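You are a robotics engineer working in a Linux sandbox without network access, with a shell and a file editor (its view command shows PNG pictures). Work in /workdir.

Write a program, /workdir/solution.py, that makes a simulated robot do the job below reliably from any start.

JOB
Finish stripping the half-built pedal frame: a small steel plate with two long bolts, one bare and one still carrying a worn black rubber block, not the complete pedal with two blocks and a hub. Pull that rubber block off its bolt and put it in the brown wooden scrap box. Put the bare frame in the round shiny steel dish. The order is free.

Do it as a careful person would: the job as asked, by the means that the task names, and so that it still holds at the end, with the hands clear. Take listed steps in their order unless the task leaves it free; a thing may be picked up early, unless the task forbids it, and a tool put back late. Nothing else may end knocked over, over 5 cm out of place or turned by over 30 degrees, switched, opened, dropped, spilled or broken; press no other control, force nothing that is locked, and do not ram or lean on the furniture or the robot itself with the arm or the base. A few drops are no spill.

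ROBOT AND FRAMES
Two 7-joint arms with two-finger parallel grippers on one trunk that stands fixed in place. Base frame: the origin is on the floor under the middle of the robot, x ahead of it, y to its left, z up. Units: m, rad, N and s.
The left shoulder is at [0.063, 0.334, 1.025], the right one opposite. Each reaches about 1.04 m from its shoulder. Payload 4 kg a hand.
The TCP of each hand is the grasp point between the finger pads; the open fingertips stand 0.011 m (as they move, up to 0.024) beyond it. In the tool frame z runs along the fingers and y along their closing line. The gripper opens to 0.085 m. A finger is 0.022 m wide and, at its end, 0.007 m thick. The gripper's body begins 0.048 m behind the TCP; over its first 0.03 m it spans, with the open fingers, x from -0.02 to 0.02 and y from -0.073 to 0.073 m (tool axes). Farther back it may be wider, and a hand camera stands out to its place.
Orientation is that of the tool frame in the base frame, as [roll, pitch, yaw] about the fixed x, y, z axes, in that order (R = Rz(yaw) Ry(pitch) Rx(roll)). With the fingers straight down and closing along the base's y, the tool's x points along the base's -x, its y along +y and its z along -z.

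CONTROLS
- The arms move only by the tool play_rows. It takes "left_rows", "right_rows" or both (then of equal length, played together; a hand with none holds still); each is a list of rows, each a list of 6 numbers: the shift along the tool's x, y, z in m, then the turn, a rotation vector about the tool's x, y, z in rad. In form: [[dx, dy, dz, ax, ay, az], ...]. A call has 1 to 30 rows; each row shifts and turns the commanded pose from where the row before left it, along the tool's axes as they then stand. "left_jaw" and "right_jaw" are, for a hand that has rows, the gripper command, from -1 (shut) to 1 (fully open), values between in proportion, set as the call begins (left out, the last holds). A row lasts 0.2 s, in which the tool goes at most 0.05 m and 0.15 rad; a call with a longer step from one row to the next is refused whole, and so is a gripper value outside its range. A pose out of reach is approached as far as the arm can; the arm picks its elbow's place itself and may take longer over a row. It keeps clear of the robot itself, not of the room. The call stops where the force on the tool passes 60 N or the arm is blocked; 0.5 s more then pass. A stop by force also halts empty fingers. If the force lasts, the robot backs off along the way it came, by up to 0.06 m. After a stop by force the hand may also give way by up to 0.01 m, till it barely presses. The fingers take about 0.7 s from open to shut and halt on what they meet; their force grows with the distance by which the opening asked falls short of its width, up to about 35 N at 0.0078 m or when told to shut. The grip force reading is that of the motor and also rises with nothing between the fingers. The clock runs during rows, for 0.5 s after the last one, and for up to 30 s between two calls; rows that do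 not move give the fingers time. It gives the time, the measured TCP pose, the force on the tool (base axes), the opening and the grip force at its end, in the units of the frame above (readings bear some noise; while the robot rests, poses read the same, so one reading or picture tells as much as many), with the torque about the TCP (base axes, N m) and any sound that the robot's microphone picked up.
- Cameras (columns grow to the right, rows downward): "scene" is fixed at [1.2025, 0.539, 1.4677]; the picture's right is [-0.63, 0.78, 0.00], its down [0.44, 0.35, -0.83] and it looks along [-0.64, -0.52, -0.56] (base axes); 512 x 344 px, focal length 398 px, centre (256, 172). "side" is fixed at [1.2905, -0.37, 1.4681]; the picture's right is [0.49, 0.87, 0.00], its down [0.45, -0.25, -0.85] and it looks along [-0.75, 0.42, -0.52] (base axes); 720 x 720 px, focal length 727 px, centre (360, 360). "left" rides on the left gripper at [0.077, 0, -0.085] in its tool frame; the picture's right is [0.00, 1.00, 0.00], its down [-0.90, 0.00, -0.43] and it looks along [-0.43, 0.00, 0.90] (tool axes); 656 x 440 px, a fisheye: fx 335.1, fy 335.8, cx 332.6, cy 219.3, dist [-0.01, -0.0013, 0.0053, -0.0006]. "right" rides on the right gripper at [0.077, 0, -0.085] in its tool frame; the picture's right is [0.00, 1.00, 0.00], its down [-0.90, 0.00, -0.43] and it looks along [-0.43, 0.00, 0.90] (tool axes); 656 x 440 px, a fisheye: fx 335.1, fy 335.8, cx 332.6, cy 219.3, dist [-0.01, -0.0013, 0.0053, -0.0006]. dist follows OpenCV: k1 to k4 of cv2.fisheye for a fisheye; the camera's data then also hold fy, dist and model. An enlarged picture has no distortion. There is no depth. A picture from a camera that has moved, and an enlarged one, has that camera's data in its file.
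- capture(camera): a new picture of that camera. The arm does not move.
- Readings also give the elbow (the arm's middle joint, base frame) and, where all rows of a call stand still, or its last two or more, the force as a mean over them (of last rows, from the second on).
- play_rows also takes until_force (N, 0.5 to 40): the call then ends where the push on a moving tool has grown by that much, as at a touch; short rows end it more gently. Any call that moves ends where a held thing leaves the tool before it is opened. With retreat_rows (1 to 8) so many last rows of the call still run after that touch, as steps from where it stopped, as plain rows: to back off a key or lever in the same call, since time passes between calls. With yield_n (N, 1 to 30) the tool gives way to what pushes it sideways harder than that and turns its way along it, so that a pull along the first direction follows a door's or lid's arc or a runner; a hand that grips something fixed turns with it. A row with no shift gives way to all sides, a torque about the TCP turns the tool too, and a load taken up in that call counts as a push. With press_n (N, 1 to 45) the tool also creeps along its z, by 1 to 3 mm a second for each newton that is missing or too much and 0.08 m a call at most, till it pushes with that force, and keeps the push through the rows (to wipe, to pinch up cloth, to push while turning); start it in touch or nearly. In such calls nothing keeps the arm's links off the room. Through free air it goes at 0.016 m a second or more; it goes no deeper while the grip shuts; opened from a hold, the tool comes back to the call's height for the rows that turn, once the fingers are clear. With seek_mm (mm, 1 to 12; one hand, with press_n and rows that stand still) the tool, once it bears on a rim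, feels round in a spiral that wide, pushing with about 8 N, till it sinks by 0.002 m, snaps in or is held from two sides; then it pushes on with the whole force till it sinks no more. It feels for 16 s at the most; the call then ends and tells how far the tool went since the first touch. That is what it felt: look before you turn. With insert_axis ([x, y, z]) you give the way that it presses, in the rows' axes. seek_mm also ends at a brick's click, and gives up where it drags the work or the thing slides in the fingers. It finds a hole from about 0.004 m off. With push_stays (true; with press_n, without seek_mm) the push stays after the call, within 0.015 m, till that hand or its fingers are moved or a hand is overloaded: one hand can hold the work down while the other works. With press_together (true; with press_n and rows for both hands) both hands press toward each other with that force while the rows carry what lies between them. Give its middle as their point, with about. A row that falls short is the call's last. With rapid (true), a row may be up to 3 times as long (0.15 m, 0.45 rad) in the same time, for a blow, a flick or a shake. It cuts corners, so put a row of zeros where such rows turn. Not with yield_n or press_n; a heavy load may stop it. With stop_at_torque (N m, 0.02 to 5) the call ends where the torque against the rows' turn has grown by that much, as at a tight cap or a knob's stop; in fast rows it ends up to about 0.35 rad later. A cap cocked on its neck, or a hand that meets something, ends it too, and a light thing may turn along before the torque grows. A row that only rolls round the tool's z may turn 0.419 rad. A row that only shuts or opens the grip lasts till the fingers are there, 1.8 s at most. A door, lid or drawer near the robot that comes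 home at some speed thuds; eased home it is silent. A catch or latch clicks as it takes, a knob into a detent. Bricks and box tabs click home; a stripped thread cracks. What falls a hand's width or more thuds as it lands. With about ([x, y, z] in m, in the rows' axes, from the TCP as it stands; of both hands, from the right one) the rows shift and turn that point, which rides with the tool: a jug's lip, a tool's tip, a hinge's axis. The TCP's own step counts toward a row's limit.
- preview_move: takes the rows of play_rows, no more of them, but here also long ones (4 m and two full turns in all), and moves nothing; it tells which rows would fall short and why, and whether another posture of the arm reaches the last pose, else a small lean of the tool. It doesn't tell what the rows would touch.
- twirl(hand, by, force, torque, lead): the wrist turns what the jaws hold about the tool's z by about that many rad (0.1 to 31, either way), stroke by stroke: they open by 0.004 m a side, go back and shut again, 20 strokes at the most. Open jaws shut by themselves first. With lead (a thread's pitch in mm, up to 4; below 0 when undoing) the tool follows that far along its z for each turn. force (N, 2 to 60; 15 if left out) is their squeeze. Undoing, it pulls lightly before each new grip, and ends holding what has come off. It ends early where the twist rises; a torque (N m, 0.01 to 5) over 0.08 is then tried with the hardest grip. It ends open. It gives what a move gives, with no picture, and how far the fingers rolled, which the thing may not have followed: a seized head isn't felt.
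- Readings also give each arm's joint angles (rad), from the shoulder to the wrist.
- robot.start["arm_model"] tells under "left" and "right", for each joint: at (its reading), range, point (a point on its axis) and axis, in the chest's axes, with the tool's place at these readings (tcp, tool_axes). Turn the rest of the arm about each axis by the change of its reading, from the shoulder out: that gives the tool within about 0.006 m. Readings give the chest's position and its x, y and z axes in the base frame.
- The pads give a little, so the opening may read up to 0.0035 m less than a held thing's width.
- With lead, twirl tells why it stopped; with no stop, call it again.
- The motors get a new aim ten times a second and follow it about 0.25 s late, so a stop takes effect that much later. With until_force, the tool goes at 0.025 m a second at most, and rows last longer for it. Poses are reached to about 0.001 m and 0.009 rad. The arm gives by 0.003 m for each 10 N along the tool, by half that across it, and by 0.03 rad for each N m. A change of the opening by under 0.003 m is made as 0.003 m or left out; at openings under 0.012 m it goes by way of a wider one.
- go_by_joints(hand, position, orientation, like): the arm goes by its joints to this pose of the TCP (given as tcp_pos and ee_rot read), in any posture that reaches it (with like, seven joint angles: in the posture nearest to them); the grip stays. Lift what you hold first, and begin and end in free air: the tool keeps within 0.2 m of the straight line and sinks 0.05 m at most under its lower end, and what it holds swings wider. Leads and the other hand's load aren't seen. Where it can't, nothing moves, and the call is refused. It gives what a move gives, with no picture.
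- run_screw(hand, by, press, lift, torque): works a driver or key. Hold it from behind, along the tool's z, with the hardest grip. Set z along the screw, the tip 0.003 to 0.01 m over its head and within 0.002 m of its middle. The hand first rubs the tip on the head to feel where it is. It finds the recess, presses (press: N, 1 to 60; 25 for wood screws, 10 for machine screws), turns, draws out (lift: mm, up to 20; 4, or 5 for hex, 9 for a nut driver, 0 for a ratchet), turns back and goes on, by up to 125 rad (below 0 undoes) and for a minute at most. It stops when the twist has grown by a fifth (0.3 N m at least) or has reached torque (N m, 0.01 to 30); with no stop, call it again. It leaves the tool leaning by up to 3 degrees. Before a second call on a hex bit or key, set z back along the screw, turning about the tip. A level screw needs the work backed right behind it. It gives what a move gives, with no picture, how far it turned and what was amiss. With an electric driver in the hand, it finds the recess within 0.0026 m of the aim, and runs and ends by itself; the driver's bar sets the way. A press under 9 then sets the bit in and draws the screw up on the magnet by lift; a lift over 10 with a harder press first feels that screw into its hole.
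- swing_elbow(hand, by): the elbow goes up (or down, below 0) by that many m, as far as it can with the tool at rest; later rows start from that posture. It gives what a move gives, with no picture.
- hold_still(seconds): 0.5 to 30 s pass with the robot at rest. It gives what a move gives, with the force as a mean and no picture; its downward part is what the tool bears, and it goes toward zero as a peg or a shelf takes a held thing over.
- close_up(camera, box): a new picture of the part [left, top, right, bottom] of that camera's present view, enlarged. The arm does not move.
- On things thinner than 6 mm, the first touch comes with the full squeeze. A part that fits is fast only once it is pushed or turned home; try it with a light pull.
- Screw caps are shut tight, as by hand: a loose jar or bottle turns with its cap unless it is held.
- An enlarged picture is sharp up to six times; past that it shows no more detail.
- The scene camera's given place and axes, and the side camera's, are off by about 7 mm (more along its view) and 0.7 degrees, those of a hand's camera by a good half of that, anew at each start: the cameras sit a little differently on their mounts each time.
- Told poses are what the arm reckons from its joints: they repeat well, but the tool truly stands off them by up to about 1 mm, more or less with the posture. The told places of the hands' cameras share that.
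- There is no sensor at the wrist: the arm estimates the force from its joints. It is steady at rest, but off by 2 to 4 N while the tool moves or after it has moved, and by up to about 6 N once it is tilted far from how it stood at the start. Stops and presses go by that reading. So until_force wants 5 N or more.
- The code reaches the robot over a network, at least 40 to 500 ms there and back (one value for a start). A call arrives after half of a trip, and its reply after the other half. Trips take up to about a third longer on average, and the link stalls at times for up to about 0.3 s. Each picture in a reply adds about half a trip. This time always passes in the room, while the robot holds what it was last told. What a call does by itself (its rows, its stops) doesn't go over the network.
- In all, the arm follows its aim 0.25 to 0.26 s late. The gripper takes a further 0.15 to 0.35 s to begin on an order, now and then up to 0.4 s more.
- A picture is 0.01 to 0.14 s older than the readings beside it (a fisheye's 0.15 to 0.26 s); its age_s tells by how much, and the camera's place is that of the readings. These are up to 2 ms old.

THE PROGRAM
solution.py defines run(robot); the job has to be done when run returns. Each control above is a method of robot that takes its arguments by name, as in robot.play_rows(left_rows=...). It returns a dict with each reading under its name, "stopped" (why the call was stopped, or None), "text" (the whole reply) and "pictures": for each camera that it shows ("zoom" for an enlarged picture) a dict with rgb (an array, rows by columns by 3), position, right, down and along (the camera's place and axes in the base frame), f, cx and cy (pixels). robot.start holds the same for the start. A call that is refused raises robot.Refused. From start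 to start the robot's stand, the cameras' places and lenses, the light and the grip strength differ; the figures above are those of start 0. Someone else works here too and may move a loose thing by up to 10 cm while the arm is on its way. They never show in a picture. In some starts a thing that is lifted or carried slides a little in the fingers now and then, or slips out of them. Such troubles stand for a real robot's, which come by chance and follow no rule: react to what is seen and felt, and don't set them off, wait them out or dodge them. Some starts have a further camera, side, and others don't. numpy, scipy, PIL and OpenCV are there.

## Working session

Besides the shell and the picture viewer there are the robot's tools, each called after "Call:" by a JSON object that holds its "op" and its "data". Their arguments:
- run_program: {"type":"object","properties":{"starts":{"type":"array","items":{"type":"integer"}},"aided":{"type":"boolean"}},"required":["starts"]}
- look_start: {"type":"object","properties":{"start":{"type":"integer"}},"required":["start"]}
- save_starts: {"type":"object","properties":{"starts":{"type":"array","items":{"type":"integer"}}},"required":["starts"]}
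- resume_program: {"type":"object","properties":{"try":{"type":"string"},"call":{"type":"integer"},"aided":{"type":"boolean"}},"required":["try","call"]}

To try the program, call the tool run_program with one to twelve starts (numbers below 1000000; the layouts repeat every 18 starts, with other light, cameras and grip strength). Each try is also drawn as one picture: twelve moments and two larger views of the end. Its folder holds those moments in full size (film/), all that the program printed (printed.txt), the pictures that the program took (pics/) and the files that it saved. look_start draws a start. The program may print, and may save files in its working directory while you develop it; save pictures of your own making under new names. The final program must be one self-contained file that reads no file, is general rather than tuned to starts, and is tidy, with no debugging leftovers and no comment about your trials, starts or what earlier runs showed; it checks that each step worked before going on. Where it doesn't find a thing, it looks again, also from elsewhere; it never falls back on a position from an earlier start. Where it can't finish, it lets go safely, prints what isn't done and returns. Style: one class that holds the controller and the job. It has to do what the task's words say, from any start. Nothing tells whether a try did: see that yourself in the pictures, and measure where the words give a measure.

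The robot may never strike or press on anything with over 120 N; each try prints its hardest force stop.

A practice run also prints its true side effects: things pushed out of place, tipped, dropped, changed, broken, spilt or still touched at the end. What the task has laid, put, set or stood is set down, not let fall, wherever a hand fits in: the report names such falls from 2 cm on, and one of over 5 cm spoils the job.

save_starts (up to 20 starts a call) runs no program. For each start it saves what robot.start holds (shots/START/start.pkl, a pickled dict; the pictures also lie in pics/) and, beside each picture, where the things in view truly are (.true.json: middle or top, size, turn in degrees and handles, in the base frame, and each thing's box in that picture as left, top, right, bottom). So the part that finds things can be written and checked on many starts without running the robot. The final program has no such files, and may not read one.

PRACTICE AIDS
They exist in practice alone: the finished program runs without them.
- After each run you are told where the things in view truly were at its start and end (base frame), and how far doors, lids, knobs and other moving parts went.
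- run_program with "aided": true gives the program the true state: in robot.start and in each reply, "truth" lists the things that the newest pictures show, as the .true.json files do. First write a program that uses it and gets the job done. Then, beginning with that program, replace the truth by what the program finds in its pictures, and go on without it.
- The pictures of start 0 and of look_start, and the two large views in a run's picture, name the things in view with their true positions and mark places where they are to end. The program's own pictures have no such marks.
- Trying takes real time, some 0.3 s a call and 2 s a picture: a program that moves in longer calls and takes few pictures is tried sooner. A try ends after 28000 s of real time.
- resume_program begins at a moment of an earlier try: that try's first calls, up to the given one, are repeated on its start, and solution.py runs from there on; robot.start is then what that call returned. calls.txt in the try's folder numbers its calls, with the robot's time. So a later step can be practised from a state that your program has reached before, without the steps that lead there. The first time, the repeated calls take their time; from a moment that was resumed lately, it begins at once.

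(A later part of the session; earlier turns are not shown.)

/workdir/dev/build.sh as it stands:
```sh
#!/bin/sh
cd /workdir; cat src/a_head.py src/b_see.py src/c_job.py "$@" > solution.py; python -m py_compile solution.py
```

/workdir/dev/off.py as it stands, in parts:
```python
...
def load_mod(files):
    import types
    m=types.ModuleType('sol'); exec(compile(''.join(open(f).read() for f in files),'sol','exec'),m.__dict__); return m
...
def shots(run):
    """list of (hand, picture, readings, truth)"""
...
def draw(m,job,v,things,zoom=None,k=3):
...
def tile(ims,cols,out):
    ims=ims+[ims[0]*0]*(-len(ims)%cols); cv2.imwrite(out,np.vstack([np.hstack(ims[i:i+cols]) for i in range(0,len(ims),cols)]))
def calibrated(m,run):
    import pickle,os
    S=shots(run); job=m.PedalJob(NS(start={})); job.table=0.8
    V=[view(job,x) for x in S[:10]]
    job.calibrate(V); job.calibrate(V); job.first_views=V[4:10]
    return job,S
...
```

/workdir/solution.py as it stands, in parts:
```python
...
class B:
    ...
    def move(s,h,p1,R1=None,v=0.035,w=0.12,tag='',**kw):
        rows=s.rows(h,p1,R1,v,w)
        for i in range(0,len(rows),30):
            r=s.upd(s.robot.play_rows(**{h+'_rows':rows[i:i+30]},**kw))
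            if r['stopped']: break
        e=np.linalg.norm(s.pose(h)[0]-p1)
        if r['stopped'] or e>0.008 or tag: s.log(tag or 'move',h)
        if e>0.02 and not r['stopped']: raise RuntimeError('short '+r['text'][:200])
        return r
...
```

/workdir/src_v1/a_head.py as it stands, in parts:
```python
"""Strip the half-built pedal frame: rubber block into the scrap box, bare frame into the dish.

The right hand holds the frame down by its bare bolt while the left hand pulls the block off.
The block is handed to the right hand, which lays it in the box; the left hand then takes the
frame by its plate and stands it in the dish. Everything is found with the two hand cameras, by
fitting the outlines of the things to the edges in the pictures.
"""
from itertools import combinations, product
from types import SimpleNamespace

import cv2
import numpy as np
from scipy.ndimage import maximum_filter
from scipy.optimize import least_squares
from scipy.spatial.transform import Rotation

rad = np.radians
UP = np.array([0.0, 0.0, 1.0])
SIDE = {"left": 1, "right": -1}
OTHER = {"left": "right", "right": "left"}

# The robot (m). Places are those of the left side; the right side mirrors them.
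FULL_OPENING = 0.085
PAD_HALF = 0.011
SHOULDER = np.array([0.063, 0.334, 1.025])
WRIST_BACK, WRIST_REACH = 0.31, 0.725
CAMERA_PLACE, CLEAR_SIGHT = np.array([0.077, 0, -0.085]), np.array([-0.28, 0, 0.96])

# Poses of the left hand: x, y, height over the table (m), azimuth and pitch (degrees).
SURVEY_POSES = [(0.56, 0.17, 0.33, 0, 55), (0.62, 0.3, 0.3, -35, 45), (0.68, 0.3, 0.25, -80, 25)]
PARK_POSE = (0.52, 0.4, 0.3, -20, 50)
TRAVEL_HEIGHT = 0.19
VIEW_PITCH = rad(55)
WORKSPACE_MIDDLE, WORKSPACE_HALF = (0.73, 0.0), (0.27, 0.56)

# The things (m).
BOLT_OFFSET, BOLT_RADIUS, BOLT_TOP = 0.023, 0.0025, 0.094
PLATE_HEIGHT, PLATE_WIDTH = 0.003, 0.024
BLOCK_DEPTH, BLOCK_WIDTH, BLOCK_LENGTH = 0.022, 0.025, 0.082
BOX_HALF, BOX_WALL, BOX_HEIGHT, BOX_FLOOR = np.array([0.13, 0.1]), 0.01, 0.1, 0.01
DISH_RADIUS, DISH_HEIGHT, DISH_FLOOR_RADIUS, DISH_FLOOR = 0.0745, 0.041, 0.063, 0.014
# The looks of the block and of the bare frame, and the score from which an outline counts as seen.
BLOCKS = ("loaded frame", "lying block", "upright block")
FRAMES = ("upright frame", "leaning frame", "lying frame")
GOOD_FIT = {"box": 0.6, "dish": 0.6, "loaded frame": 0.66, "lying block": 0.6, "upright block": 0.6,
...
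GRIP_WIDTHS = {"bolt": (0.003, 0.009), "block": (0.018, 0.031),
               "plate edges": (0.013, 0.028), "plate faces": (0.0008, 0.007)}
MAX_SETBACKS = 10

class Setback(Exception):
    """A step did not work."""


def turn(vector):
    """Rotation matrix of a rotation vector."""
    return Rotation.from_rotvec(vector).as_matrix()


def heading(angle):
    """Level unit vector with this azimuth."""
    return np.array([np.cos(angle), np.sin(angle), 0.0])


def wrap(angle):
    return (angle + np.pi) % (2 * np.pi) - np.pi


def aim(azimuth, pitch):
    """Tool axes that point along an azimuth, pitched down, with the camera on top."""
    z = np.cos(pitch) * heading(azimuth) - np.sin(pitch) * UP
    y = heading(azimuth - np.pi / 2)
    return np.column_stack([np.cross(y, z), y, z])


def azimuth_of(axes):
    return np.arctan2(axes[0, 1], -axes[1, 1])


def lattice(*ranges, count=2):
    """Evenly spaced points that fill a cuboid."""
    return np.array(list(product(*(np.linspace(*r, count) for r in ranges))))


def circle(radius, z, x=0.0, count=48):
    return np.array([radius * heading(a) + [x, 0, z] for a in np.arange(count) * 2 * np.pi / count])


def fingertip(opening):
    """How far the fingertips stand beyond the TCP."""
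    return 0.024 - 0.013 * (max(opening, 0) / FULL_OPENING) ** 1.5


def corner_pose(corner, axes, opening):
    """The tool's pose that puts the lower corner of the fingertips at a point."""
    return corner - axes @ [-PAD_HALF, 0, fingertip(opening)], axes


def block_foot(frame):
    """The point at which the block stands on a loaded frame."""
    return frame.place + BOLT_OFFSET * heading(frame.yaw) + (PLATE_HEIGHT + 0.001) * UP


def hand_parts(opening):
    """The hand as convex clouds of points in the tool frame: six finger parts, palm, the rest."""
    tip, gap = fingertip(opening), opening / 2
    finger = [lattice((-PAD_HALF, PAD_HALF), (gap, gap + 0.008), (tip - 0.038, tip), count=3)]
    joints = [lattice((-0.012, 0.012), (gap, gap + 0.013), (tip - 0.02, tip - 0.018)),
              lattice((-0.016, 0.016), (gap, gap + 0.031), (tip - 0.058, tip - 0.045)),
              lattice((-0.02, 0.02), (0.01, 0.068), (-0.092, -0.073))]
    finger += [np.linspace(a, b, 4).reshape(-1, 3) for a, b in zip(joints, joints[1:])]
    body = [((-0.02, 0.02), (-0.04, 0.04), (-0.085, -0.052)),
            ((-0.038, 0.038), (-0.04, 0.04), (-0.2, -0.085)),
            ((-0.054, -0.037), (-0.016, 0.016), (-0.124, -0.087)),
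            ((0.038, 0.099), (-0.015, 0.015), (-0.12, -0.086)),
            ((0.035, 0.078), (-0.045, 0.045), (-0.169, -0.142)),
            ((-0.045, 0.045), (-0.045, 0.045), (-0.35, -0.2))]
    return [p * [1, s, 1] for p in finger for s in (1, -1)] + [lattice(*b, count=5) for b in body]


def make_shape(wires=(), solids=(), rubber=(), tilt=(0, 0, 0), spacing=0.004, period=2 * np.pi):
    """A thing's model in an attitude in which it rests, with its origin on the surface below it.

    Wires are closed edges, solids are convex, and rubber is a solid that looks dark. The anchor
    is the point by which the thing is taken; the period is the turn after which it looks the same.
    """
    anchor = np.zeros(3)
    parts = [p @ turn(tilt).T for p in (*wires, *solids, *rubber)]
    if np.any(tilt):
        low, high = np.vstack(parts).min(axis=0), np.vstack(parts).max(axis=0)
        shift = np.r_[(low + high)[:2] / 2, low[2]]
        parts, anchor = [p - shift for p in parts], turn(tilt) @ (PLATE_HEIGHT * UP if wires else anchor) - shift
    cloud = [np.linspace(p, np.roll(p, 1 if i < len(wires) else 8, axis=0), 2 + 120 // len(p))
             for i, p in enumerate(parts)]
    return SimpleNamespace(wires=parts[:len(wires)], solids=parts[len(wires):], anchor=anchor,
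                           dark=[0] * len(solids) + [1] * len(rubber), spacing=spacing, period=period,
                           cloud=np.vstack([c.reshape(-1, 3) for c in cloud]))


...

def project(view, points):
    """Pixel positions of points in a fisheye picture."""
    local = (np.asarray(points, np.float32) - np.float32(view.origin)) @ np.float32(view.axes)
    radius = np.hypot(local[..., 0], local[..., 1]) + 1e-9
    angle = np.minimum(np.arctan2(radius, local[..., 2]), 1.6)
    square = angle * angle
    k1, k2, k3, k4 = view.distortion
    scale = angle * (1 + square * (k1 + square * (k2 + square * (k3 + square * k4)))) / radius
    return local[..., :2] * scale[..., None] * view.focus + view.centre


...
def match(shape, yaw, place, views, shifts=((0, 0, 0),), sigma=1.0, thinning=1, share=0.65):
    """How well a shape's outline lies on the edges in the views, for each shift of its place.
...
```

```bash
cd /workdir && python - <<'E'
import re
a=open('src_v1/a_head.py').read()
start=a.index('"""Strip the'); end=a.index('class Setback')
head='''"""Strip the half-built pedal frame: rubber block into the scrap box, bare frame into the dish.

The right hand lifts the frame by its block and holds it out with the bolts level. The left hand
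takes the plate, and the hands draw apart till the block is off. Then each hand lays its part down
by feel. Everything is found with the two hand cameras, by fitting the outlines of the things to
the edges in the pictures.
"""
from contextlib import suppress
from itertools import combinations, product
from types import SimpleNamespace

import cv2
import numpy as np
from scipy.ndimage import maximum_filter
from scipy.optimize import least_squares
from scipy.spatial.transform import Rotation

rad = np.radians
UP = np.array([0.0, 0.0, 1.0])
SIDE = {"left": 1, "right": -1}
OTHER = {"left": "right", "right": "left"}

# The robot (m, rad). Places are those of the left side; the right side mirrors them.
FULL_OPENING, GRASP_OPENING = 0.085, 0.042
PAD_HALF = 0.011
SHOULDER = np.array([0.063, 0.334, 1.025])
UPPER_ARM, FOREARM, WRIST_BACK, WRIST_REACH = 0.42, 0.314, 0.31, 0.725
EASY_POSTURE = [0.3, 0.3, 0.0, 1.8, 0.0, 0.0, 0.0]
CAMERA_PLACE, CLEAR_SIGHT = np.array([0.077, 0, -0.085]), np.array([-0.28, 0, 0.96])

# Poses of the left hand: x, y, height over the table (m), azimuth and pitch (degrees).
SURVEY_POSES = [(0.56, 0.17, 0.33, 0, 55), (0.62, 0.3, 0.3, -35, 45), (0.68, 0.3, 0.25, -80, 25)]
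PARK_POSE = (0.52, 0.4, 0.3, -20, 50)
TURNING_PLACE = (0.58, 0.25, 0.3)
TRAVEL_HEIGHT = 0.19
VIEW_PITCH = rad(55)
WORKSPACE_MIDDLE, WORKSPACE_HALF = (0.73, 0.0), (0.27, 0.56)
MEETING_AREA = (0.62, -0.03), (0.685, 0.05)

# The things (m). The frame's x axis runs towards the block's bolt, its z axis along the bolts.
BOLT_OFFSET, BOLT_RADIUS, BOLT_TOP = 0.023, 0.0025, 0.094
PLATE_HEIGHT, PLATE_WIDTH = 0.003, 0.024
BLOCK_DEPTH, BLOCK_WIDTH, BLOCK_LENGTH = 0.022, 0.025, 0.082
FRAME_MIDDLE, BLOCK_MIDDLE = np.array([0, 0, 0.041]), np.array([BOLT_OFFSET, 0, 0.045])
BOX_HALF, BOX_WALL, BOX_HEIGHT, BOX_FLOOR = np.array([0.13, 0.1]), 0.01, 0.1, 0.01
DISH_RADIUS, DISH_HEIGHT, DISH_FLOOR_RADIUS, DISH_FLOOR = 0.0745, 0.041, 0.063, 0.014

# The shapes in which each thing can turn up, and the score from which an outline counts as seen.
TOPPLED = ("pedal on its block", "pedal on its left", "pedal on its right")
LOOKS = {"pedal": ("upright pedal", *TOPPLED),
         "block": ("lying block", "upright block"),
         "frame": ("lying frame", "upright frame", "leaning frame")}
GOOD_FIT = {"box": 0.6, "dish": 0.6, "upright pedal": 0.66, **dict.fromkeys(TOPPLED, 0.55),
            "lying block": 0.6, "upright block": 0.6,
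            "lying frame": 0.45, "upright frame": 0.48, "leaning frame": 0.48}

# How each shape is taken: the part gripped, the hand's azimuths to the shape and its pitches,
# the shape as which it is set down, and the change of pitch that this takes (degrees).
GRASPS = {
    "upright pedal": ("block", (-90, 90), (20, 30, 40), "upright pedal", 0),
    **dict.fromkeys(TOPPLED, ("block", (0,), (120, 110, 100), "upright pedal", -90)),
    "lying block": ("block", (0, 180, 20, 200, -20, 160), (85, 70, 58, 48), "lying block", 0),
    "upright block": ("block", (0, 90, 180, 270), (20, 30, 40), "lying block", 90),
    "lying frame": ("plate faces", (0, 180), (85, 70, 58, 48), "lying frame", 0),
    "upright frame": ("plate edges", (0, 180), (42, 34), "upright frame", 0),
    "leaning frame": ("plate edges", (0, 180), (42, 34), "upright frame", 0),
}

# Openings between which the shut fingers have hold of each part.
GRIP_WIDTHS = {"block": (0.018, 0.031), "plate edges": (0.013, 0.028), "plate faces": (0.0008, 0.007)}

# Where each thing is set down: the floor's height, the height from which the hand comes down,
# the last stretch that it goes by feel (m), and its best azimuth to the right hand (degrees).
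TARGETS = {"pedal": "bench", "block": "box", "frame": "dish"}
LANDINGS = {"bench": (0.0, 0.15, 0.02, 0), "box": (BOX_FLOOR, 0.165, 0.06, 90), "dish": (DISH_FLOOR, 0.12, 0.02, 0)}

MAX_SETBACKS = 10


'''
a=head+a[end:]
s=a.index('def corner_pose'); e=a.index('def hand_parts')
a=a[:s]+'''def between(start, end, share):
    """The pose that lies a share of the way from one pose (position, axes) to another."""
    swing = Rotation.from_matrix(start[1].T @ end[1]).as_rotvec()
    return start[0] + share * (end[0] - start[0]), start[1] @ turn(share * swing)


def steps_between(start, end, shift, angle):
    """How many steps lead from one pose to another, none of which shifts or turns by more than given."""
    swing = Rotation.from_matrix(start[1].T @ end[1]).magnitude()
    return int(max(np.linalg.norm(end[0] - start[0]) / shift, swing / angle)) + 1


'''+a[e:]
s=a.index('def make_shape('); e=a.index('def project')
a=a[:s]+'''def make_shape(wires=(), solids=(), rubber=(), middle=(0, 0, 0), anchor=(0, 0, 0), tilt=(0, 0, 0),
               spacing=0.004, period=2 * np.pi):
    """A thing's model as it rests, tilted about z, y and x (degrees), with its origin below its middle.

    Wires are closed edges, solids are convex, and rubber is a solid that looks dark. The anchor
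    is the point by which the thing is taken; the period is the turn after which it looks the same.
    """
    attitude = Rotation.from_euler("zyx", tilt, degrees=True).as_matrix()
    parts = [p @ attitude.T for p in (*wires, *solids, *rubber)]
    shift = np.r_[(attitude @ middle)[:2], min(np.vstack(parts)[:, 2].min(), 0)]
    parts = [p - shift for p in parts]
    cloud = [np.linspace(p, np.roll(p, 1 if i < len(wires) else 8, axis=0), 2 + 120 // len(p))
             for i, p in enumerate(parts)]
    return SimpleNamespace(wires=parts[:len(wires)], solids=parts[len(wires):],
                           dark=[0] * len(solids) + [1] * len(rubber), spacing=spacing, period=period,
                           middle=attitude @ middle - shift, anchor=attitude @ anchor - shift,
                           cloud=np.vstack([c.reshape(-1, 3) for c in cloud]))


def make_shapes():
    """Models of all that the job handles. The pedal is the frame with the block still on it."""
    edge = [(0, 12), (4.5, 11.1), (9, 8), (24, 8), (28, 6.9), (30.9, 4), (32, 0)]
    quarter = np.array([[x / 1000, y / 1000, PLATE_HEIGHT] for x, y in edge])
    half = np.vstack([quarter[:-1], quarter[:0:-1] * [1, -1, 1]])
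    plate = [np.vstack([half, half * [-1, -1, 1]]), circle(0.0085, PLATE_HEIGHT, count=16)]
    bolts = [np.vstack([circle(BOLT_RADIUS, z, x, 8) for z in (0, BOLT_TOP)])
             for x in (-BOLT_OFFSET, BOLT_OFFSET)]
    section = np.array([[x * s, y * t, 0] for x, y in ((0.5, 0.33), (0.33, 0.5))
                        for s in (1, -1) for t in (1, -1)]) * [BLOCK_DEPTH, BLOCK_WIDTH, 0]
    block = np.vstack([section * scale + s * (BLOCK_LENGTH / 2 - inset) * UP
                       for scale, inset in ((0.75, 0), (1, 0.008)) for s in (1, -1)])
    frame = {"wires": plate, "solids": bolts, "middle": FRAME_MIDDLE}
    pedal = {**frame, "rubber": [block + BLOCK_MIDDLE], "anchor": BLOCK_MIDDLE + 0.01 * UP}
    corners = np.array([[1, 1], [-1, 1], [-1, -1], [1, -1]])
    box = [np.c_[corners * (BOX_HALF - inset), [BOX_HEIGHT] * 4] for inset in (0, BOX_WALL)]
    dish = [circle(DISH_RADIUS, DISH_HEIGHT), circle(DISH_FLOOR_RADIUS, DISH_FLOOR)]
    return {
        "box": make_shape(box, spacing=0.02, period=np.pi),
        "dish": make_shape(dish, spacing=0.008, period=0),
        "upright pedal": make_shape(**pedal),
        **{name: make_shape(**pedal, tilt=(roll, 90, 0)) for name, roll in zip(TOPPLED, (0, 90, -90))},
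        "lying block": make_shape(rubber=[block], tilt=(0, 90, 0), period=np.pi),
        "upright block": make_shape(rubber=[block], anchor=0.01 * UP, period=np.pi / 2),
        "lying frame": make_shape(**frame, anchor=PLATE_HEIGHT * UP, tilt=(0, 0, 96)),
        "upright frame": make_shape(**frame, anchor=0.014 * UP, period=np.pi),
        "leaning frame": make_shape(**frame, anchor=0.014 * UP, tilt=(0, 0, 15)),
    }


'''+a[e:]
open('src/a_head.py','w').write(a)
E
cat > src/b_see.py <<'E'


class PedalJob:
    """Controls the robot and does the job."""

    def __init__(self, robot):
        self.robot = robot
        self.readings = dict(robot.start)
        self.shapes = make_shapes()
        self.camera_error = {hand: np.zeros(6) for hand in SIDE}
        self.table = None
        self.bench = None
        self.first_views = []
        self.things = {}
        self.held = {}
        self.to_do = {"pedal": "the rubber block is still on its bolt",
                      "block": "the rubber block is not in the scrap box",
                      "frame": "the bare frame is not in the dish"}

    # ------------------------------------------------------------------ readings

    def call(self, control, **arguments):
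        reply = getattr(self.robot, control)(**arguments)
        self.readings.update(reply)
        return reply

    def position(self, hand):
        return np.array(self.readings[f"{hand}_tcp_pos"])

    def axes(self, hand):
        return Rotation.from_euler("xyz", self.readings[f"{hand}_ee_rot"]).as_matrix()

    def pose(self, hand):
        return self.position(hand), self.axes(hand)

    def opening(self, hand):
        return self.readings[f"{hand}_gripper_width"]

    # ------------------------------------------------------------------ moving

    def act(self, control, **arguments):
        """Make a move and check the grips after it. Tells whether a touch that was asked for ended it."""
        stopped = self.call(control, **arguments)["stopped"]
        if stopped and self.held:
            self.call("hold_still", seconds=0.5)
        for hand in list(self.held):
            if not self.holds(hand):
                raise Setback(f"the {hand} hand lost the {self.note_let_go(hand).key}")
        if stopped and "until_force" not in arguments:
            raise Setback(stopped)
        return bool(stopped)

    def move(self, hand, position, axes=None, step=0.035, **guard):
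        """Go straight to a pose. Tells whether a touch ended the move before that."""
        start = self.pose(hand)
        end = position, start[1] if axes is None else axes
        count = steps_between(start, end, step, 0.12)
        poses = [between(start, end, i / count) for i in range(count + 1)]
        rows = [[*((p1 - p0) @ a0).tolist(), *Rotation.from_matrix(a0.T @ a1).as_rotvec().tolist()]
                for (p0, a0), (p1, a1) in zip(poses, poses[1:])]
        return any(self.act("play_rows", **{f"{hand}_rows": rows[first:first + 30]}, **guard)
                   for first in range(0, count, 30))

    def reached(self, hand, position, axes):
        return steps_between(self.pose(hand), (position, axes), 0.006, 0.05) == 1

    def go(self, hand, position, axes, step=0.035, **guard):
        """Go straight to a pose through free air, and make sure of getting there."""
        if self.move(hand, position, axes, step, **guard) or not self.reached(hand, position, axes):
            raise Setback(f"the {hand} hand did not get to where it was sent")

    def shift(self, hand, by, step=0.01):
        self.move(hand, self.position(hand) + by, step=step)

    def rise(self, hand, height):
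        """Go up, if need be, till the TCP is that high over the table."""
        missing = self.table + height - self.position(hand)[2]
        if missing > 0.003:
            self.shift(hand, missing * UP, step=0.02)

    def back_off(self, hand):
        """Draw the fingers back from between the things that they stand at."""
        self.shift(hand, -0.07 * self.axes(hand)[:, 2], step=0.012)

    def raise_elbow(self, hand):
        """Swing a sunken elbow back to the top of its circle, which keeps the arm off the table."""
        span = self.position(hand) - WRIST_BACK * self.axes(hand)[:, 2] - SHOULDER * [1, SIDE[hand], 1]
        length = np.linalg.norm(span)
        along = min((UPPER_ARM ** 2 - FOREARM ** 2 + length ** 2) / (2 * length), UPPER_ARM)
        top = SHOULDER[2] + (along * span[2] + np.sqrt(UPPER_ARM ** 2 - along ** 2) * np.hypot(*span[:2])) / length
        sag = float(top - self.readings[f"{hand}_elbow"][2])
        if sag > 0.04:
            with suppress(self.robot.Refused):
                self.act("swing_elbow", hand=hand, by=sag)

    def glide(self, hand, position, axes):
        """Go towards a far pose in short legs, with the elbow kept up."""
        start, end = self.pose(hand), (position, axes)
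        legs = steps_between(start, end, 0.2, 0.6)
        for leg in range(legs):
            self.move(hand, *between(start, end, (leg + 1) / legs))
            self.raise_elbow(hand)

    def turn_hand(self, hand, axes):
        """Give the hand these axes high over the table, in a posture that leaves its joints room."""
        x, y, height = TURNING_PLACE
        self.rise(hand, TRAVEL_HEIGHT + 0.03)
        with suppress(self.robot.Refused):
            self.act("go_by_joints", hand=hand, position=[x, y * SIDE[hand], float(self.table + height)],
                     orientation=Rotation.from_matrix(axes).as_euler("xyz").tolist(), like=EASY_POSTURE)

    def travel(self, hand, position, axes, height=TRAVEL_HEIGHT):
        """Go to a pose by way of a height that is clear of the things on the table."""
        if self.reached(hand, position, axes):
            return
        above = np.r_[position[:2], max(position[2], self.table + height)]
        self.rise(hand, height)
        self.glide(hand, above, axes)
        if not self.reached(hand, above, axes):
            self.turn_hand(hand, axes)
            self.glide(hand, above, axes)
        if not self.reached(hand, position, axes):
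            self.go(hand, position, axes)

    def take_pose(self, hand, pose):
        x, y, height, azimuth, pitch = pose
        self.travel(hand, np.array([x, y * SIDE[hand], self.table + height]),
                    aim(rad(azimuth) * SIDE[hand], rad(pitch)))

    def touch_down(self, hand, depth):
        """Lower the hand till it meets something at the same height twice, then ease off."""
        goal, last = self.position(hand) - depth * UP, np.inf
        for _ in range(8):
            if not self.move(hand, goal, step=0.0012, until_force=6):
                break
            height = self.position(hand)[2]
            if abs(height - last) < 0.0015:
                self.shift(hand, 0.001 * UP)
                return
            last = height
            self.shift(hand, 0.004 * UP)
        raise Setback(f"the {hand} hand felt nothing firm below it")

    def fits(self, hand, position, axes, opening=GRASP_OPENING, spare=(), margin=0.012):
        """Whether a pose is in reach and keeps the hand clear of the known things, but those spared."""
        wrist = position - WRIST_BACK * axes[:, 2]
        points = np.vstack(hand_parts(opening)) @ axes.T + position
        if np.linalg.norm(wrist - SHOULDER * [1, SIDE[hand], 1]) > WRIST_REACH \
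                or axes[:, 2] @ heading(-SIDE[hand] * rad(37)) < -0.15 or points[:, 2].min() < self.table - 0.003:
            return False
        points = points[points[:, 2] < self.table + BOX_HEIGHT + margin]
        for key, thing in self.things.items():
            gaps = points[:, None] - (self.shapes[thing.name].cloud @ turn(thing.yaw * UP).T + thing.place)
            if key not in spare and ((np.hypot(gaps[..., 0], gaps[..., 1]) < margin) & (gaps[..., 2] < margin)).any():
                return False
        return True

    # ------------------------------------------------------------------ gripping

    def set_opening(self, hand, opening):
        self.call("play_rows", **{f"{hand}_rows": [[0] * 6], f"{hand}_jaw": 2 * opening / FULL_OPENING - 1})

    def grip(self, hand, middle, axes, **notes):
        """Shut the fingers on a thing with this middle and these axes, and make sure that they hold it.

        The notes give its key, the part gripped, and the shape and the hand's pitch with which it rests.
        """
        before, (position, tool) = self.opening(hand), self.pose(hand)
        self.set_opening(hand, 0)
        self.held[hand] = SimpleNamespace(middle=(middle - position) @ tool, axes=tool.T @ axes, **notes)
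        if not self.holds(hand):
            del self.held[hand]
            self.set_opening(hand, before)
            raise Setback(f"the {hand} hand missed the {notes['part']}")

    def holds(self, hand):
        narrowest, widest = GRIP_WIDTHS[self.held[hand].part]
        return narrowest < self.opening(hand) < widest

    def held_pose(self, hand):
        """The middle and the axes of what a hand holds."""
        position, tool = self.pose(hand)
        return position + tool @ self.held[hand].middle, tool @ self.held[hand].axes

    def note_let_go(self, hand):
        """Note that a hand's load now lies somewhere below it; gives the grip that it had."""
        place = np.r_[self.held_pose(hand)[0][:2], self.table]
        grip = self.held.pop(hand)
        self.things[grip.key] = SimpleNamespace(name=grip.rest, place=place, yaw=0.0)
        return grip

    def release(self, hand):
        self.note_let_go(hand)
        self.set_opening(hand, self.opening(hand) + 0.012)
        self.back_off(hand)

E
python - <<'E'
b=open('/workdir/src_v1/b_see.py').read()
b=b[b.index('    # ------------------------------------------------------------------ seeing'):]
b=b.replace('''        """Whether a fit is good enough to act on; on a loaded frame the block must fit by itself, too."""
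        if thing.name == "loaded frame" and \\
                match(self.shapes["upright block"], thing.yaw, block_foot(thing), thing.views)[0] < 0.5:
            return False
        return thing.score > GOOD_FIT[thing.name]
''','''        """Whether a fit is good enough to act on; on an upright pedal the block must fit by itself, too."""
        if thing.name == "upright pedal":
            foot = thing.place + turn(thing.yaw * UP) @ BLOCK_MIDDLE - BLOCK_LENGTH / 2 * UP
            if match(self.shapes["upright block"], thing.yaw, foot, thing.views)[0] < 0.5:
                return False
        return thing.score > GOOD_FIT[thing.name]
''')
s=b.index('    def inspect(')
b=b[:s]+'''    def inspect(self, hand, key, place):
        """Look closely at a place for the pedal, the block or the frame; gives the thing or None."""
        views = self.close_views(hand, place)
        for half in (0.045, 0.13) if views else ():
            fits = [self.search(name, place, (half, half), views)[0] for name in LOOKS[key]]
            fits = [thing for thing in fits if self.is_good(thing) and self.may_be_ours(thing)]
            if fits:
                return max(fits, key=lambda thing: thing.score)
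        return None

    def find_anywhere(self, hand, key):
        """Survey the workspace for the pedal, the block or the frame, and inspect the likeliest places."""
        views = self.survey()
        fits = [thing for name in LOOKS[key] for thing in self.search_workspace(name, views, 8)
                if self.may_be_ours(thing)]
        tried = []
        for thing in sorted(fits, key=lambda thing: -thing.score):
            if len(tried) < 3 and thing.score > 0.5 * GOOD_FIT[thing.name] \\
                    and all(np.linalg.norm(thing.place - place) > 0.05 for place in tried):
                tried.append(thing.place)
                found = self.inspect(hand, key, thing.place)
                if found:
                    return found
        return None

    def locate(self, key):
        """Find the pedal, the block or the frame: where it was last known, else anywhere."""
        hand, known = "left" if key == "frame" else "right", self.things.get(key)
        thing = self.inspect(hand, key, known.place) if known else None
        if not thing:
            self.things.pop(key, None)
            thing = self.find_anywhere(hand, key)
        if thing:
            self.things[key] = thing
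        return thing

    def frame_is_in_dish(self):
        """Look into the dish from two sides for the bare frame."""
        dish = self.things["dish"]
        views = self.close_views("left", dish.place)
        dish = self.search("dish", dish.place, (0.13, 0.13), views)[0]
        if dish.score > GOOD_FIT["dish"]:
            self.things["dish"] = dish
        fits = [self.search(name, self.things["dish"].place + DISH_FLOOR * UP, (0.045, 0.045), views)[0]
                for name in LOOKS["frame"]]
        return any(thing.score > 0.85 * GOOD_FIT[thing.name] for thing in fits)

    def look_at_hold(self):
        """See from the left hand whether the pedal has slid or turned between the right hand's pads."""
        view, grip, (middle, axes) = self.look("left"), self.held["right"], self.held_pose("right")
        slides = np.c_[np.zeros(31 ** 2), lattice((-0.015, 0.015), (-0.015, 0.015), count=31)]
        fits = []
        for tilt in rad(np.arange(-15, 16, 3)):
            tilted = axes @ turn([tilt, 0, 0])
            local = SimpleNamespace(**{**vars(view), "origin": (view.origin - middle) @ tilted + FRAME_MIDDLE,
                                       "axes": tilted.T @ view.axes})
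            scores = match(self.shapes["upright pedal"], 0, np.zeros(3), [local], slides, share=0.4)
            fits.append((scores.max(), tilt, slides[scores.argmax()]))
        score, tilt, slide = max(fits, key=lambda fit: fit[0])
        if score > 0.5:
            grip.axes = grip.axes @ turn([tilt, 0, 0])
            grip.middle = grip.middle + grip.axes @ slide
        return score, tilt, slide
'''
b=b.replace('''    def is_new(self, thing):
        """Whether a fit is to something that did not lie there when the job began."""
        return match(self.shapes[thing.name], thing.yaw, thing.place, self.first_views)[0] < 0.7 * thing.score
''','''    def may_be_ours(self, thing):
        """Whether a fit is to something outside the box that is the upright pedal or came there of late."""
        earlier = match(self.shapes[thing.name], thing.yaw, thing.place, self.first_views)[0]
        return not self.inside("box", thing.place) and (thing.name == "upright pedal" or earlier < 0.7 * thing.score)
''')
b=b.replace('''    def inside(self, container, place):
        """Whether a point lies over the floor of the box or the dish."""
        thing = self.things[container]
        local = ((place - thing.place) @ turn(thing.yaw * UP))[:2]
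        return (np.abs(local) < BOX_HALF - BOX_WALL).all() if container == "box" else np.hypot(*local) < DISH_FLOOR_RADIUS
''','''    def in_box(self, place):
        """Whether a point lies over the floor of the box."""
        box = self.things["box"]
        return (np.abs((place - box.place) @ turn(box.yaw * UP))[:2] < BOX_HALF - BOX_WALL).all()
''').replace('self.inside("box", thing.place)','self.in_box(thing.place)')
open('/workdir/src/b_see.py','a').write(b)
E
cat > src/c_job.py <<'E'

    # ------------------------------------------------------------------ picking up

    def grasp_pose(self, thing, twist, pitch):
        """The tool's pose that takes a thing at its anchor; where that is low, one just over the table."""
        axes, anchor = aim(thing.yaw + twist, pitch), self.shapes[thing.name].anchor
        room = (anchor[2] - PAD_HALF * abs(np.cos(pitch))) / np.sin(pitch)
        position = thing.place + turn(thing.yaw * UP) @ anchor
        position -= (fingertip(PLATE_WIDTH) - min(room, 0.012)) * axes[:, 2]
        return position + (0.006 * UP if anchor[2] < LOW_GRASP else 0), axes

    def plan_pick(self, key):
        """A hand, twist and pitch with which a thing can be both taken and set down at its target."""
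        thing = self.things[key]
        _, twists, pitches, rest, change = GRASPS[thing.name]
        hands = ("left", "right") if key == "frame" else ("right", "left")
        for hand, twist, pitch in product(hands, rad(twists), rad(pitches)):
            position, axes = self.grasp_pose(thing, twist, pitch)
            middle = (thing.place + self.shapes[thing.name].middle - position) @ axes
            grip = SimpleNamespace(key=key, middle=middle, rest=rest, pitch=pitch + rad(change))
            if all(self.fits(hand, position + by, axes, spare=[key]) for by in (0, -0.05 * axes[:, 2], 0.11 * UP)) \
                    and self.plan_place(hand, grip, TARGETS[key]):
                return hand, twist, pitch
        raise Setback(f"no hand can get at the {thing.name}")

    def approach(self, hand, key, twist, pitch):
        """Bring the open fingers round a thing, with a last look on the way."""
        known = self.things[key]
        position, axes = self.grasp_pose(known, twist, pitch)
        self.take_pose(OTHER[hand], PARK_POSE)
        self.turn_hand(hand, axes)
        self.set_opening(hand, GRASP_OPENING)
        self.travel(hand, position - 0.065 * axes[:, 2] + 0.015 * UP, axes, LIFT_HEIGHT)
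        view = self.look(hand)
        seen = self.refine(known.name, known.place, known.yaw, [view], 0.004, share=0.45)
        if seen.score < 0.75 * GOOD_FIT[known.name] or np.linalg.norm(seen.place - known.place) > 0.006:
            raise Setback(f"the {known.name} is not where it was")
        self.things[key] = self.refine(known.name, known.place, known.yaw, known.views + [view], 0.003)
        position, axes = self.grasp_pose(self.things[key], twist, pitch)
        self.go(hand, position - 0.04 * axes[:, 2], axes)
        self.go(hand, position, axes, step=0.005, until_force=12)

    def pick(self, key):
        """Take the pedal, the block or the frame up from the table."""
        hand, twist, pitch = self.plan_pick(key)
        self.approach(hand, key, twist, pitch)
        thing = self.things[key]
        shape, (part, _, _, rest, change) = self.shapes[thing.name], GRASPS[thing.name]
        if shape.anchor[2] < LOW_GRASP:
            self.touch_down(hand, 0.016)
            growth = fingertip(np.mean(GRIP_WIDTHS[part])) - fingertip(GRASP_OPENING)
            self.shift(hand, (growth * np.sin(pitch) - 0.001) * UP)
        self.grip(hand, thing.place + shape.middle, turn(thing.yaw * UP), key=key, part=part, rest=rest,
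                  pitch=pitch + rad(change), ready=(hand, thing.name) == ("right", "upright pedal"))
        del self.things[key]
        self.rise(hand, LIFT_HEIGHT)

    def fetch(self, key):
        """Find a thing and pick it up. One that has fallen may instead have come apart or found its place."""
        known = self.things.get(key)
        if self.locate(key):
            self.pick(key)
        elif key == "pedal" and self.locate("frame") or key == "frame" and self.frame_is_in_dish() \
                or key == "block" and known and self.in_box(known.place):
            del self.to_do[key]
        else:
            raise Setback(f"the {key} was not found")

    # ------------------------------------------------------------------ pulling the block off

    def plate_pose(self):
        """The left hand's pose that takes the held pedal by its plate, between the block and the bare bolt."""
        middle, axes = self.held_pose("right")
        top, ahead = axes[:, 0] * np.sign(axes[2, 0]), axes[:, 1] * -np.sign(axes[1, 1])
        position = middle + axes @ ([-0.0045, 0, PLATE_HEIGHT] - FRAME_MIDDLE) - 0.013 * ahead
        return position, np.column_stack([top, np.cross(ahead, top), ahead])

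    def take_plate(self):
        """Hold the pedal out with its bolts level and towards the robot, and take its plate from the left."""
        grip = self.held["right"]
        grip.ready = False
        meeting = np.r_[np.clip(self.bench[:2] - [0.025, 0], *MEETING_AREA), self.table + TRAVEL_HEIGHT]
        self.travel("right", meeting, aim(rad(97) - grip.pitch, 0) @ turn([0, 0, -np.pi / 2]))
        self.set_opening("left", 0.03)
        position, axes = self.plate_pose()
        self.travel("left", position - 0.06 * axes[:, 2], axes)
        self.look_at_hold()
        position, axes = self.plate_pose()
        self.go("left", position - 0.04 * axes[:, 2], axes)
        self.go("left", position, axes, step=0.005, until_force=12)
        self.grip("left", *self.held_pose("right"), key="pedal", part="plate faces", rest="lying frame",
                  pitch=np.pi / 2, ready=False)

    def spread(self, by, count):
        """Move the hands' aims apart along the bolts, each by half, whatever load they bear."""
        self.act("play_rows", **{
            f"{hand}_rows": [[*(-SIDE[hand] * by / 2 / count * grip.axes[:, 2]).tolist(), 0, 0, 0]] * count
            for hand, grip in self.held.items()})

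    def gap(self):
        """How far the block has come along its bolt."""
        (block_end, axes), (plate_end, _) = self.held_pose("right"), self.held_pose("left")
        return (block_end - plate_end) @ axes[:, 2]

    def pull_apart(self):
        """Pull harder step by step till the block leaves its seat, then draw it clear of the bolt's tip."""
        pulled = self.gap()
        while self.gap() < 0.015:
            if pulled > 0.055:
                self.spread(self.gap() - pulled, 4)
                raise Setback("the block does not come off")
            self.spread(0.006, 2)
            pulled += 0.006
        self.spread(BOLT_TOP + 0.02 - pulled, 10)
        if self.gap() < BOLT_TOP + 0.005:
            raise Setback("the block is not clear of its bolt")
        block, frame = self.held["right"], self.held["left"]
        block.middle = block.middle + block.axes @ (BLOCK_MIDDLE - FRAME_MIDDLE)
        block.key, block.rest, block.pitch, frame.key = "block", "lying block", block.pitch + np.pi / 2, "frame"
        del self.to_do["pedal"]
        self.back_off("left")

    # ------------------------------------------------------------------ setting down

    def plan_place(self, hand, grip, target):
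        """The tool's pose that rests a held thing on the bench, in the dish or in the box, or None.

        In the box it goes near one end, where heaped scrap lies lowest.
        """
        floor, height, _, best = LANDINGS[target]
        place, yaw = (self.bench, 0) if target == "bench" else (self.things[target].place, self.things[target].yaw)
        ways = product(rad(range(0, 51, 10)), yaw + rad(range(0, 360, 15)), (0.065, 0.03, 0) if target == "box" else (0,))
        for tilt, azimuth, back in sorted(ways, key=lambda way: way[0] + abs(wrap(way[1] + SIDE[hand] * rad(best))) / 3):
            axes, spot = aim(azimuth, grip.pitch - tilt), place - back * heading(azimuth)
            position = spot + (floor + self.shapes[grip.rest].middle[2]) * UP - axes @ grip.middle
            above = np.r_[position[:2], self.table + height]
            poses = (above, axes), (above, aim(azimuth, min(grip.pitch, VIEW_PITCH))), (position + 0.003 * UP, axes)
            if (not back or self.in_box(spot - 0.05 * heading(azimuth))) and all(
                    self.fits(hand, *pose, np.mean(GRIP_WIDTHS["block"]) + 0.012, {*TARGETS, target} - {"box"})
                    for pose in poses):
                return position, axes
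        return None

    def set_down(self, hand, target):
        """Carry what a hand holds over the target, lower it till it rests, and let go."""
        grip, (_, height, feel, _) = self.held[hand], LANDINGS[target]
        for _ in range(4):
            pose = self.plan_place(hand, grip, target)
            if not pose:
                raise Setback(f"the {hand} hand cannot reach the {target}")
            position, axes = pose
            above = np.r_[position[:2], self.table + height]
            self.travel(hand, above, aim(azimuth_of(axes), min(grip.pitch, VIEW_PITCH)), max(height, LIFT_HEIGHT))
            if target == "bench" or self.container_stands(hand, target):
                break
        else:
            raise Setback(f"the {target} does not stay in its place")
        position, axes = self.plan_place(hand, grip, target) or pose
        self.travel(hand, np.r_[position[:2], above[2]], axes, height)
        self.go(hand, position + feel * UP, axes, step=0.005, until_force=12)
        self.touch_down(hand, feel + 0.02)
        self.release(hand)
        self.rise(hand, height)

    def put_block_in_box(self, hand):
        """Lay the block in the box, and make sure that the box was round it when it was let go."""
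        self.set_down(hand, "box")
        self.travel(hand, self.position(hand), aim(azimuth_of(self.axes(hand)), VIEW_PITCH), LANDINGS["box"][1])
        self.container_stands(hand, "box")
        if not self.in_box(self.things["block"].place):
            raise Setback("the block was set down outside the box")
        del self.to_do["block"]

    def put_frame_in_dish(self, hand):
        self.set_down(hand, "dish")
        if not self.frame_is_in_dish():
            raise Setback("the frame is not to be seen in the dish")
        del self.to_do["frame"]

    # ------------------------------------------------------------------ the job

    def get_bearings(self):
        """Find the table, calibrate the cameras, and find the box, the dish and the pedal."""
        self.table = min(self.robot.start[f"{hand}_tcp_pos"][2] for hand in SIDE) - SURVEY_POSES[0][2]
        self.first_views = self.first_views or [
            self.make_view(hand, self.robot.start["pictures"][hand]) for hand in SIDE]
        for hand in SIDE:
            self.turn_hand(hand, aim(0, VIEW_PITCH))
        for hand in SIDE:
            self.take_pose(hand, SURVEY_POSES[0])
        self.first_views += [self.look(hand) for hand in SIDE]
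        self.find_table(self.first_views)
        views = self.survey()
        for _ in range(2):
            self.calibrate(self.first_views + views)
        self.find_container("box", views)
        self.find_container("dish", views)
        self.things["pedal"] = self.search_workspace("upright pedal", views)[0]
        self.first_views = views
        pedal = self.locate("pedal")
        if not pedal:
            raise Setback("the pedal was not found")
        self.bench = pedal.place
        self.pick("pedal")

    def next_step(self):
        """Do what comes next, going by what the hands hold and what is still to do."""
        hand, grip = next(iter(self.held.items()), (None, None))
        if self.bench is None:
            self.get_bearings()
        elif not grip:
            self.fetch(next(iter(self.to_do)))
        elif grip.key == "block":
            self.put_block_in_box(hand)
        elif grip.key == "frame":
            self.put_frame_in_dish(hand)
        elif len(self.held) == 2:
            self.pull_apart()
        elif grip.ready:
            self.take_plate()
        else:
            self.set_down(hand, "bench")

    def clear_empty_hands(self):
        """Take the hands that hold nothing away from the things."""
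        for hand in SIDE:
            if hand not in self.held:
                if self.position(hand)[2] < self.table + PARK_POSE[2] - 0.06:
                    self.back_off(hand)
                self.take_pose(hand, PARK_POSE)

    def wind_up(self):
        """Set down whatever is still held, and take both hands out of the way."""
        if len(self.held) == 2 and "pedal" in self.to_do:
            self.release("left")
        for hand in list(self.held):
            self.clear_empty_hands()
            self.set_down(hand, "bench")
        self.clear_empty_hands()

    def run(self):
        setbacks, step = 0, self.next_step
        while self.to_do and setbacks < MAX_SETBACKS:
            try:
                step()
                step = self.next_step
            except (Setback, self.robot.Refused) as setback:
                print(f"Setback: {setback}")
                setbacks, step = setbacks + 1, self.clear_empty_hands
        try:
            self.wind_up()
        except (Setback, self.robot.Refused) as setback:
            print(f"Setback while clearing the hands: {setback}")
        print("Not done: " + "; ".join(self.to_do.values()) + "." if self.to_do
              else "Done: the block is in the scrap box and the frame is in the dish.")


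def run(robot):
    PedalJob(robot).run()
E
sed -i 's/^TRAVEL_HEIGHT = 0.19$/TRAVEL_HEIGHT, LIFT_HEIGHT, LOW_GRASP = 0.19, 0.14, 0.02/' src/a_head.py
cat > dev/wrap.py <<'E'


# ---- dev wrapper
import json as _json, builtins as _b, traceback as _tb
np.set_printoptions(precision=4,suppress=True,linewidth=200)
_LOG=open('log.txt','w')
def log(*a): _LOG.write(' '.join(map(str,a))+'\n'); _LOG.flush()
def print(*a): log('PRINT',*a); _b.print(*[str(x)[:110] for x in a])
class Dev(PedalJob):
    def __init__(s,robot):
        super().__init__(robot); s.truth={}; s.n=0; s.note(robot.start); s.low=9
    def note(s,r):
        for t in r.get('truth') or []:
            if t['name']!='rubber block' or t['centre'][0]<0.98: s.truth[t['name']]=t
        if r.get('pictures'):
            open('truth.jsonl','a').write(_json.dumps({'t':s.readings['time_s'],'cams':list(r['pictures']),'truth':r.get('truth'),'r':{k:v for k,v in s.readings.items() if k[:4] in('left','righ') and 'allow' not in k}})+'\n')
    def call(s,control,**a):
        try: r=super().call(control,**a)
        except s.robot.Refused as e: log(s.n,'REFUSED',control,str(e)[:300]); raise
        s.n+=1; s.note(r)
        if r.get('stopped') and 'as much as was asked' not in r['stopped']: log(s.n,'STOP',r['stopped'])
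        if control!='capture':
            for h in SIDE:
                if a.get('hand')==h or h+'_rows' in a:
                    open('moves.txt','a').write(f"{s.n} {r['time_s']:.0f} {control[:5]} {h[0]} {s.position(h)} q{np.round(r[h+'_joint angles'],2).tolist()} e{r[h+'_elbow']} F{r[h+'_contact_force']} w{s.opening(h)}\n")
        if control=='go_by_joints': log(s.n,'JOINTS',a['hand'],r[a['hand']+'_joint angles'])
        return r
    def tr(s):
        return ' '.join(f"{n[:5]}{s.truth[n]['centre']} {s.truth[n]['yaw']:.0f}/{s.truth[n]['tilt']}" for n in ('pedal frame','rubber block') if n in s.truth)
def _fmt(v):
    if isinstance(v,SimpleNamespace): return f"<{v.name} {v.place} {np.degrees(v.yaw):.0f} s={getattr(v,'score',0):.2f}>"
    return str(v)[:90].replace('np.float64','').replace('np.float32','')
def _trace(name,show=None):
    f=getattr(Dev,name)
    def g(s,*a,**k):
        try: out=f(s,*a,**k)
        except Setback as e: log(s.n,name,'RAISED',e); raise
        log(s.n,f"{s.readings['time_s']:.0f}s",name,*[x for x in a if isinstance(x,str)],'->',_fmt(out),show(s,*a) if show else '')
        return out
    setattr(Dev,name,g)
_trace('find_container',lambda s,n,*a:f"{s.table:.4f} "+_fmt(s.things[n]))
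_trace('inspect',lambda s,*a:s.tr()); _trace('find_anywhere'); _trace('plan_pick')
_trace('approach',lambda s,h,k,*a:_fmt(s.things[k])+s.tr())
_trace('grip',lambda s,h,*a:f"w={s.opening(h)} F={s.readings[h+'_grip_force']}")
_trace('touch_down',lambda s,h,*a:f"{s.position(h)} F={s.readings[h+'_contact_force']} az={np.degrees(azimuth_of(s.axes(h))):.0f} z={s.axes(h)[:,2]}")
_trace('container_stands',lambda s,h,n:_fmt(s.things[n])+s.tr())
_trace('frame_is_in_dish',lambda s:s.tr()); _trace('pull_apart')
_trace('look_at_hold',lambda s:f"{s.held_pose('right')[0]-0.038*s.held_pose('right')[1][:,2]} "+s.tr())
_trace('spread',lambda s,*a:f"gap={s.gap():.4f} L={s.readings['left_contact_force']} {s.opening('left')} R={s.readings['right_contact_force']} {s.opening('right')}")
def run(robot):
    try: Dev(robot).run()
    except Exception: log(_tb.format_exc()); raise
E
dev/build.sh dev/wrap.py && python -m pyflakes solution.py 2>/dev/null; wc -l solution.py
```

```text
1040 solution.py
```

```bash
cd /workdir && cat > dev/t8.py <<'E'
import sys; sys.path.insert(0,'dev')
from off import *
m=load_mod(['src/a_head.py','src/b_see.py','src/c_job.py'])
ims=[]
for run,ref in(('runs/022_start12','runs/018_start12'),('runs/022_start14','runs/018_start14')):
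    job,_=calibrated(m,ref)
    S=shots(run)
    print([ (i,s.f[-13:]) for i,s in enumerate(S[:10])])
    job.readings.update(S[3].r); p,R=job.pose('right'); c=np.array([0.715,0.05,0.8])
    for k in (6,7):
      for off in ([0,0,0],[0,0.006,-0.008]):
        F=m.turn(np.pi/2*m.UP)
        job.held={'right':NS(middle=(c+m.FRAME_MIDDLE+F@off-p)@R,axes=R.T@F)}
        v=view(job,S[k]); job.look=lambda h:v
        t=time.time(); r=job.look_at_hold(); mid,ax=job.held_pose('right')
        print(run,k,off,r,mid-0.038*ax[:,2],S[k].truth['pedal frame']['centre'],round(time.time()-t,2))
      loc=NS(**{**vars(v),'origin':(v.origin-mid)@ax+m.FRAME_MIDDLE,'axes':ax.T@v.axes})
      ims.append(draw(m,job,loc,[NS(name='upright pedal',yaw=0,place=np.zeros(3))],zoom=330,k=2))
tile(ims,2,'/tmp/m.png')
E
python dev/t8.py
```

```text
[(0, '/000_left.png'), (1, '000_right.png'), (2, '011_right.png'), (3, '016_right.png'), (4, '018_right.png'), (5, '022_right.png'), (6, '/026_left.png'), (7, '/028_left.png'), (8, '/034_left.png'), (9, '/040_left.png')]
runs/022_start12 6 [0, 0, 0] (np.float32(0.63860375), np.float64(0.0), array([ 0.   ,  0.002, -0.001])) [0.7441 0.0676 1.0132] [0.743, 0.069, 1.014] 0.12
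runs/022_start12 6 [0, 0.006, -0.008] (np.float32(0.6376362), np.float64(0.0), array([ 0.   , -0.005,  0.007])) [0.7439 0.0686 1.0132] [0.743, 0.069, 1.014] 0.12
runs/022_start12 7 [0, 0, 0] (np.float32(0.70169604), np.float64(0.0), array([0.   , 0.002, 0.001])) [0.7422 0.0668 1.0132] [0.743, 0.069, 1.014] 0.12
runs/022_start12 7 [0, 0.006, -0.008] (np.float32(0.6867238), np.float64(0.0), array([ 0.   , -0.004,  0.009])) [0.7422 0.0668 1.0132] [0.743, 0.069, 1.014] 0.12
[(0, '/000_left.png'), (1, '000_right.png'), (2, '011_right.png'), (3, '016_right.png'), (4, '018_right.png'), (5, '022_right.png'), (6, '/026_left.png'), (7, '/028_left.png'), (8, '/034_left.png'), (9, '/041_left.png')]
runs/022_start14 6 [0, 0, 0] (np.float32(0.6912985), np.float64(0.05235987755982989), array([ 0.   ,  0.   , -0.001])) [0.7439 0.0668 1.0127] [0.743, 0.069, 1.013] 0.1
runs/022_start14 6 [0, 0.006, -0.008] (np.float32(0.7028265), np.float64(0.0), array([ 0.   , -0.005,  0.007])) [0.7438 0.0679 1.0127] [0.743, 0.069, 1.013] 0.1
runs/022_start14 7 [0, 0, 0] (np.float32(0.5631242), np.float64(0.0), array([0.   , 0.001, 0.   ])) [0.7431 0.0678 1.0135] [0.743, 0.069, 1.014] 0.1
runs/022_start14 7 [0, 0.006, -0.008] (np.float32(0.5552441), np.float64(0.05235987755982989), array([ 0.   , -0.004,  0.008])) [0.7437 0.0653 1.0135] [0.743, 0.069, 1.014] 0.11
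```

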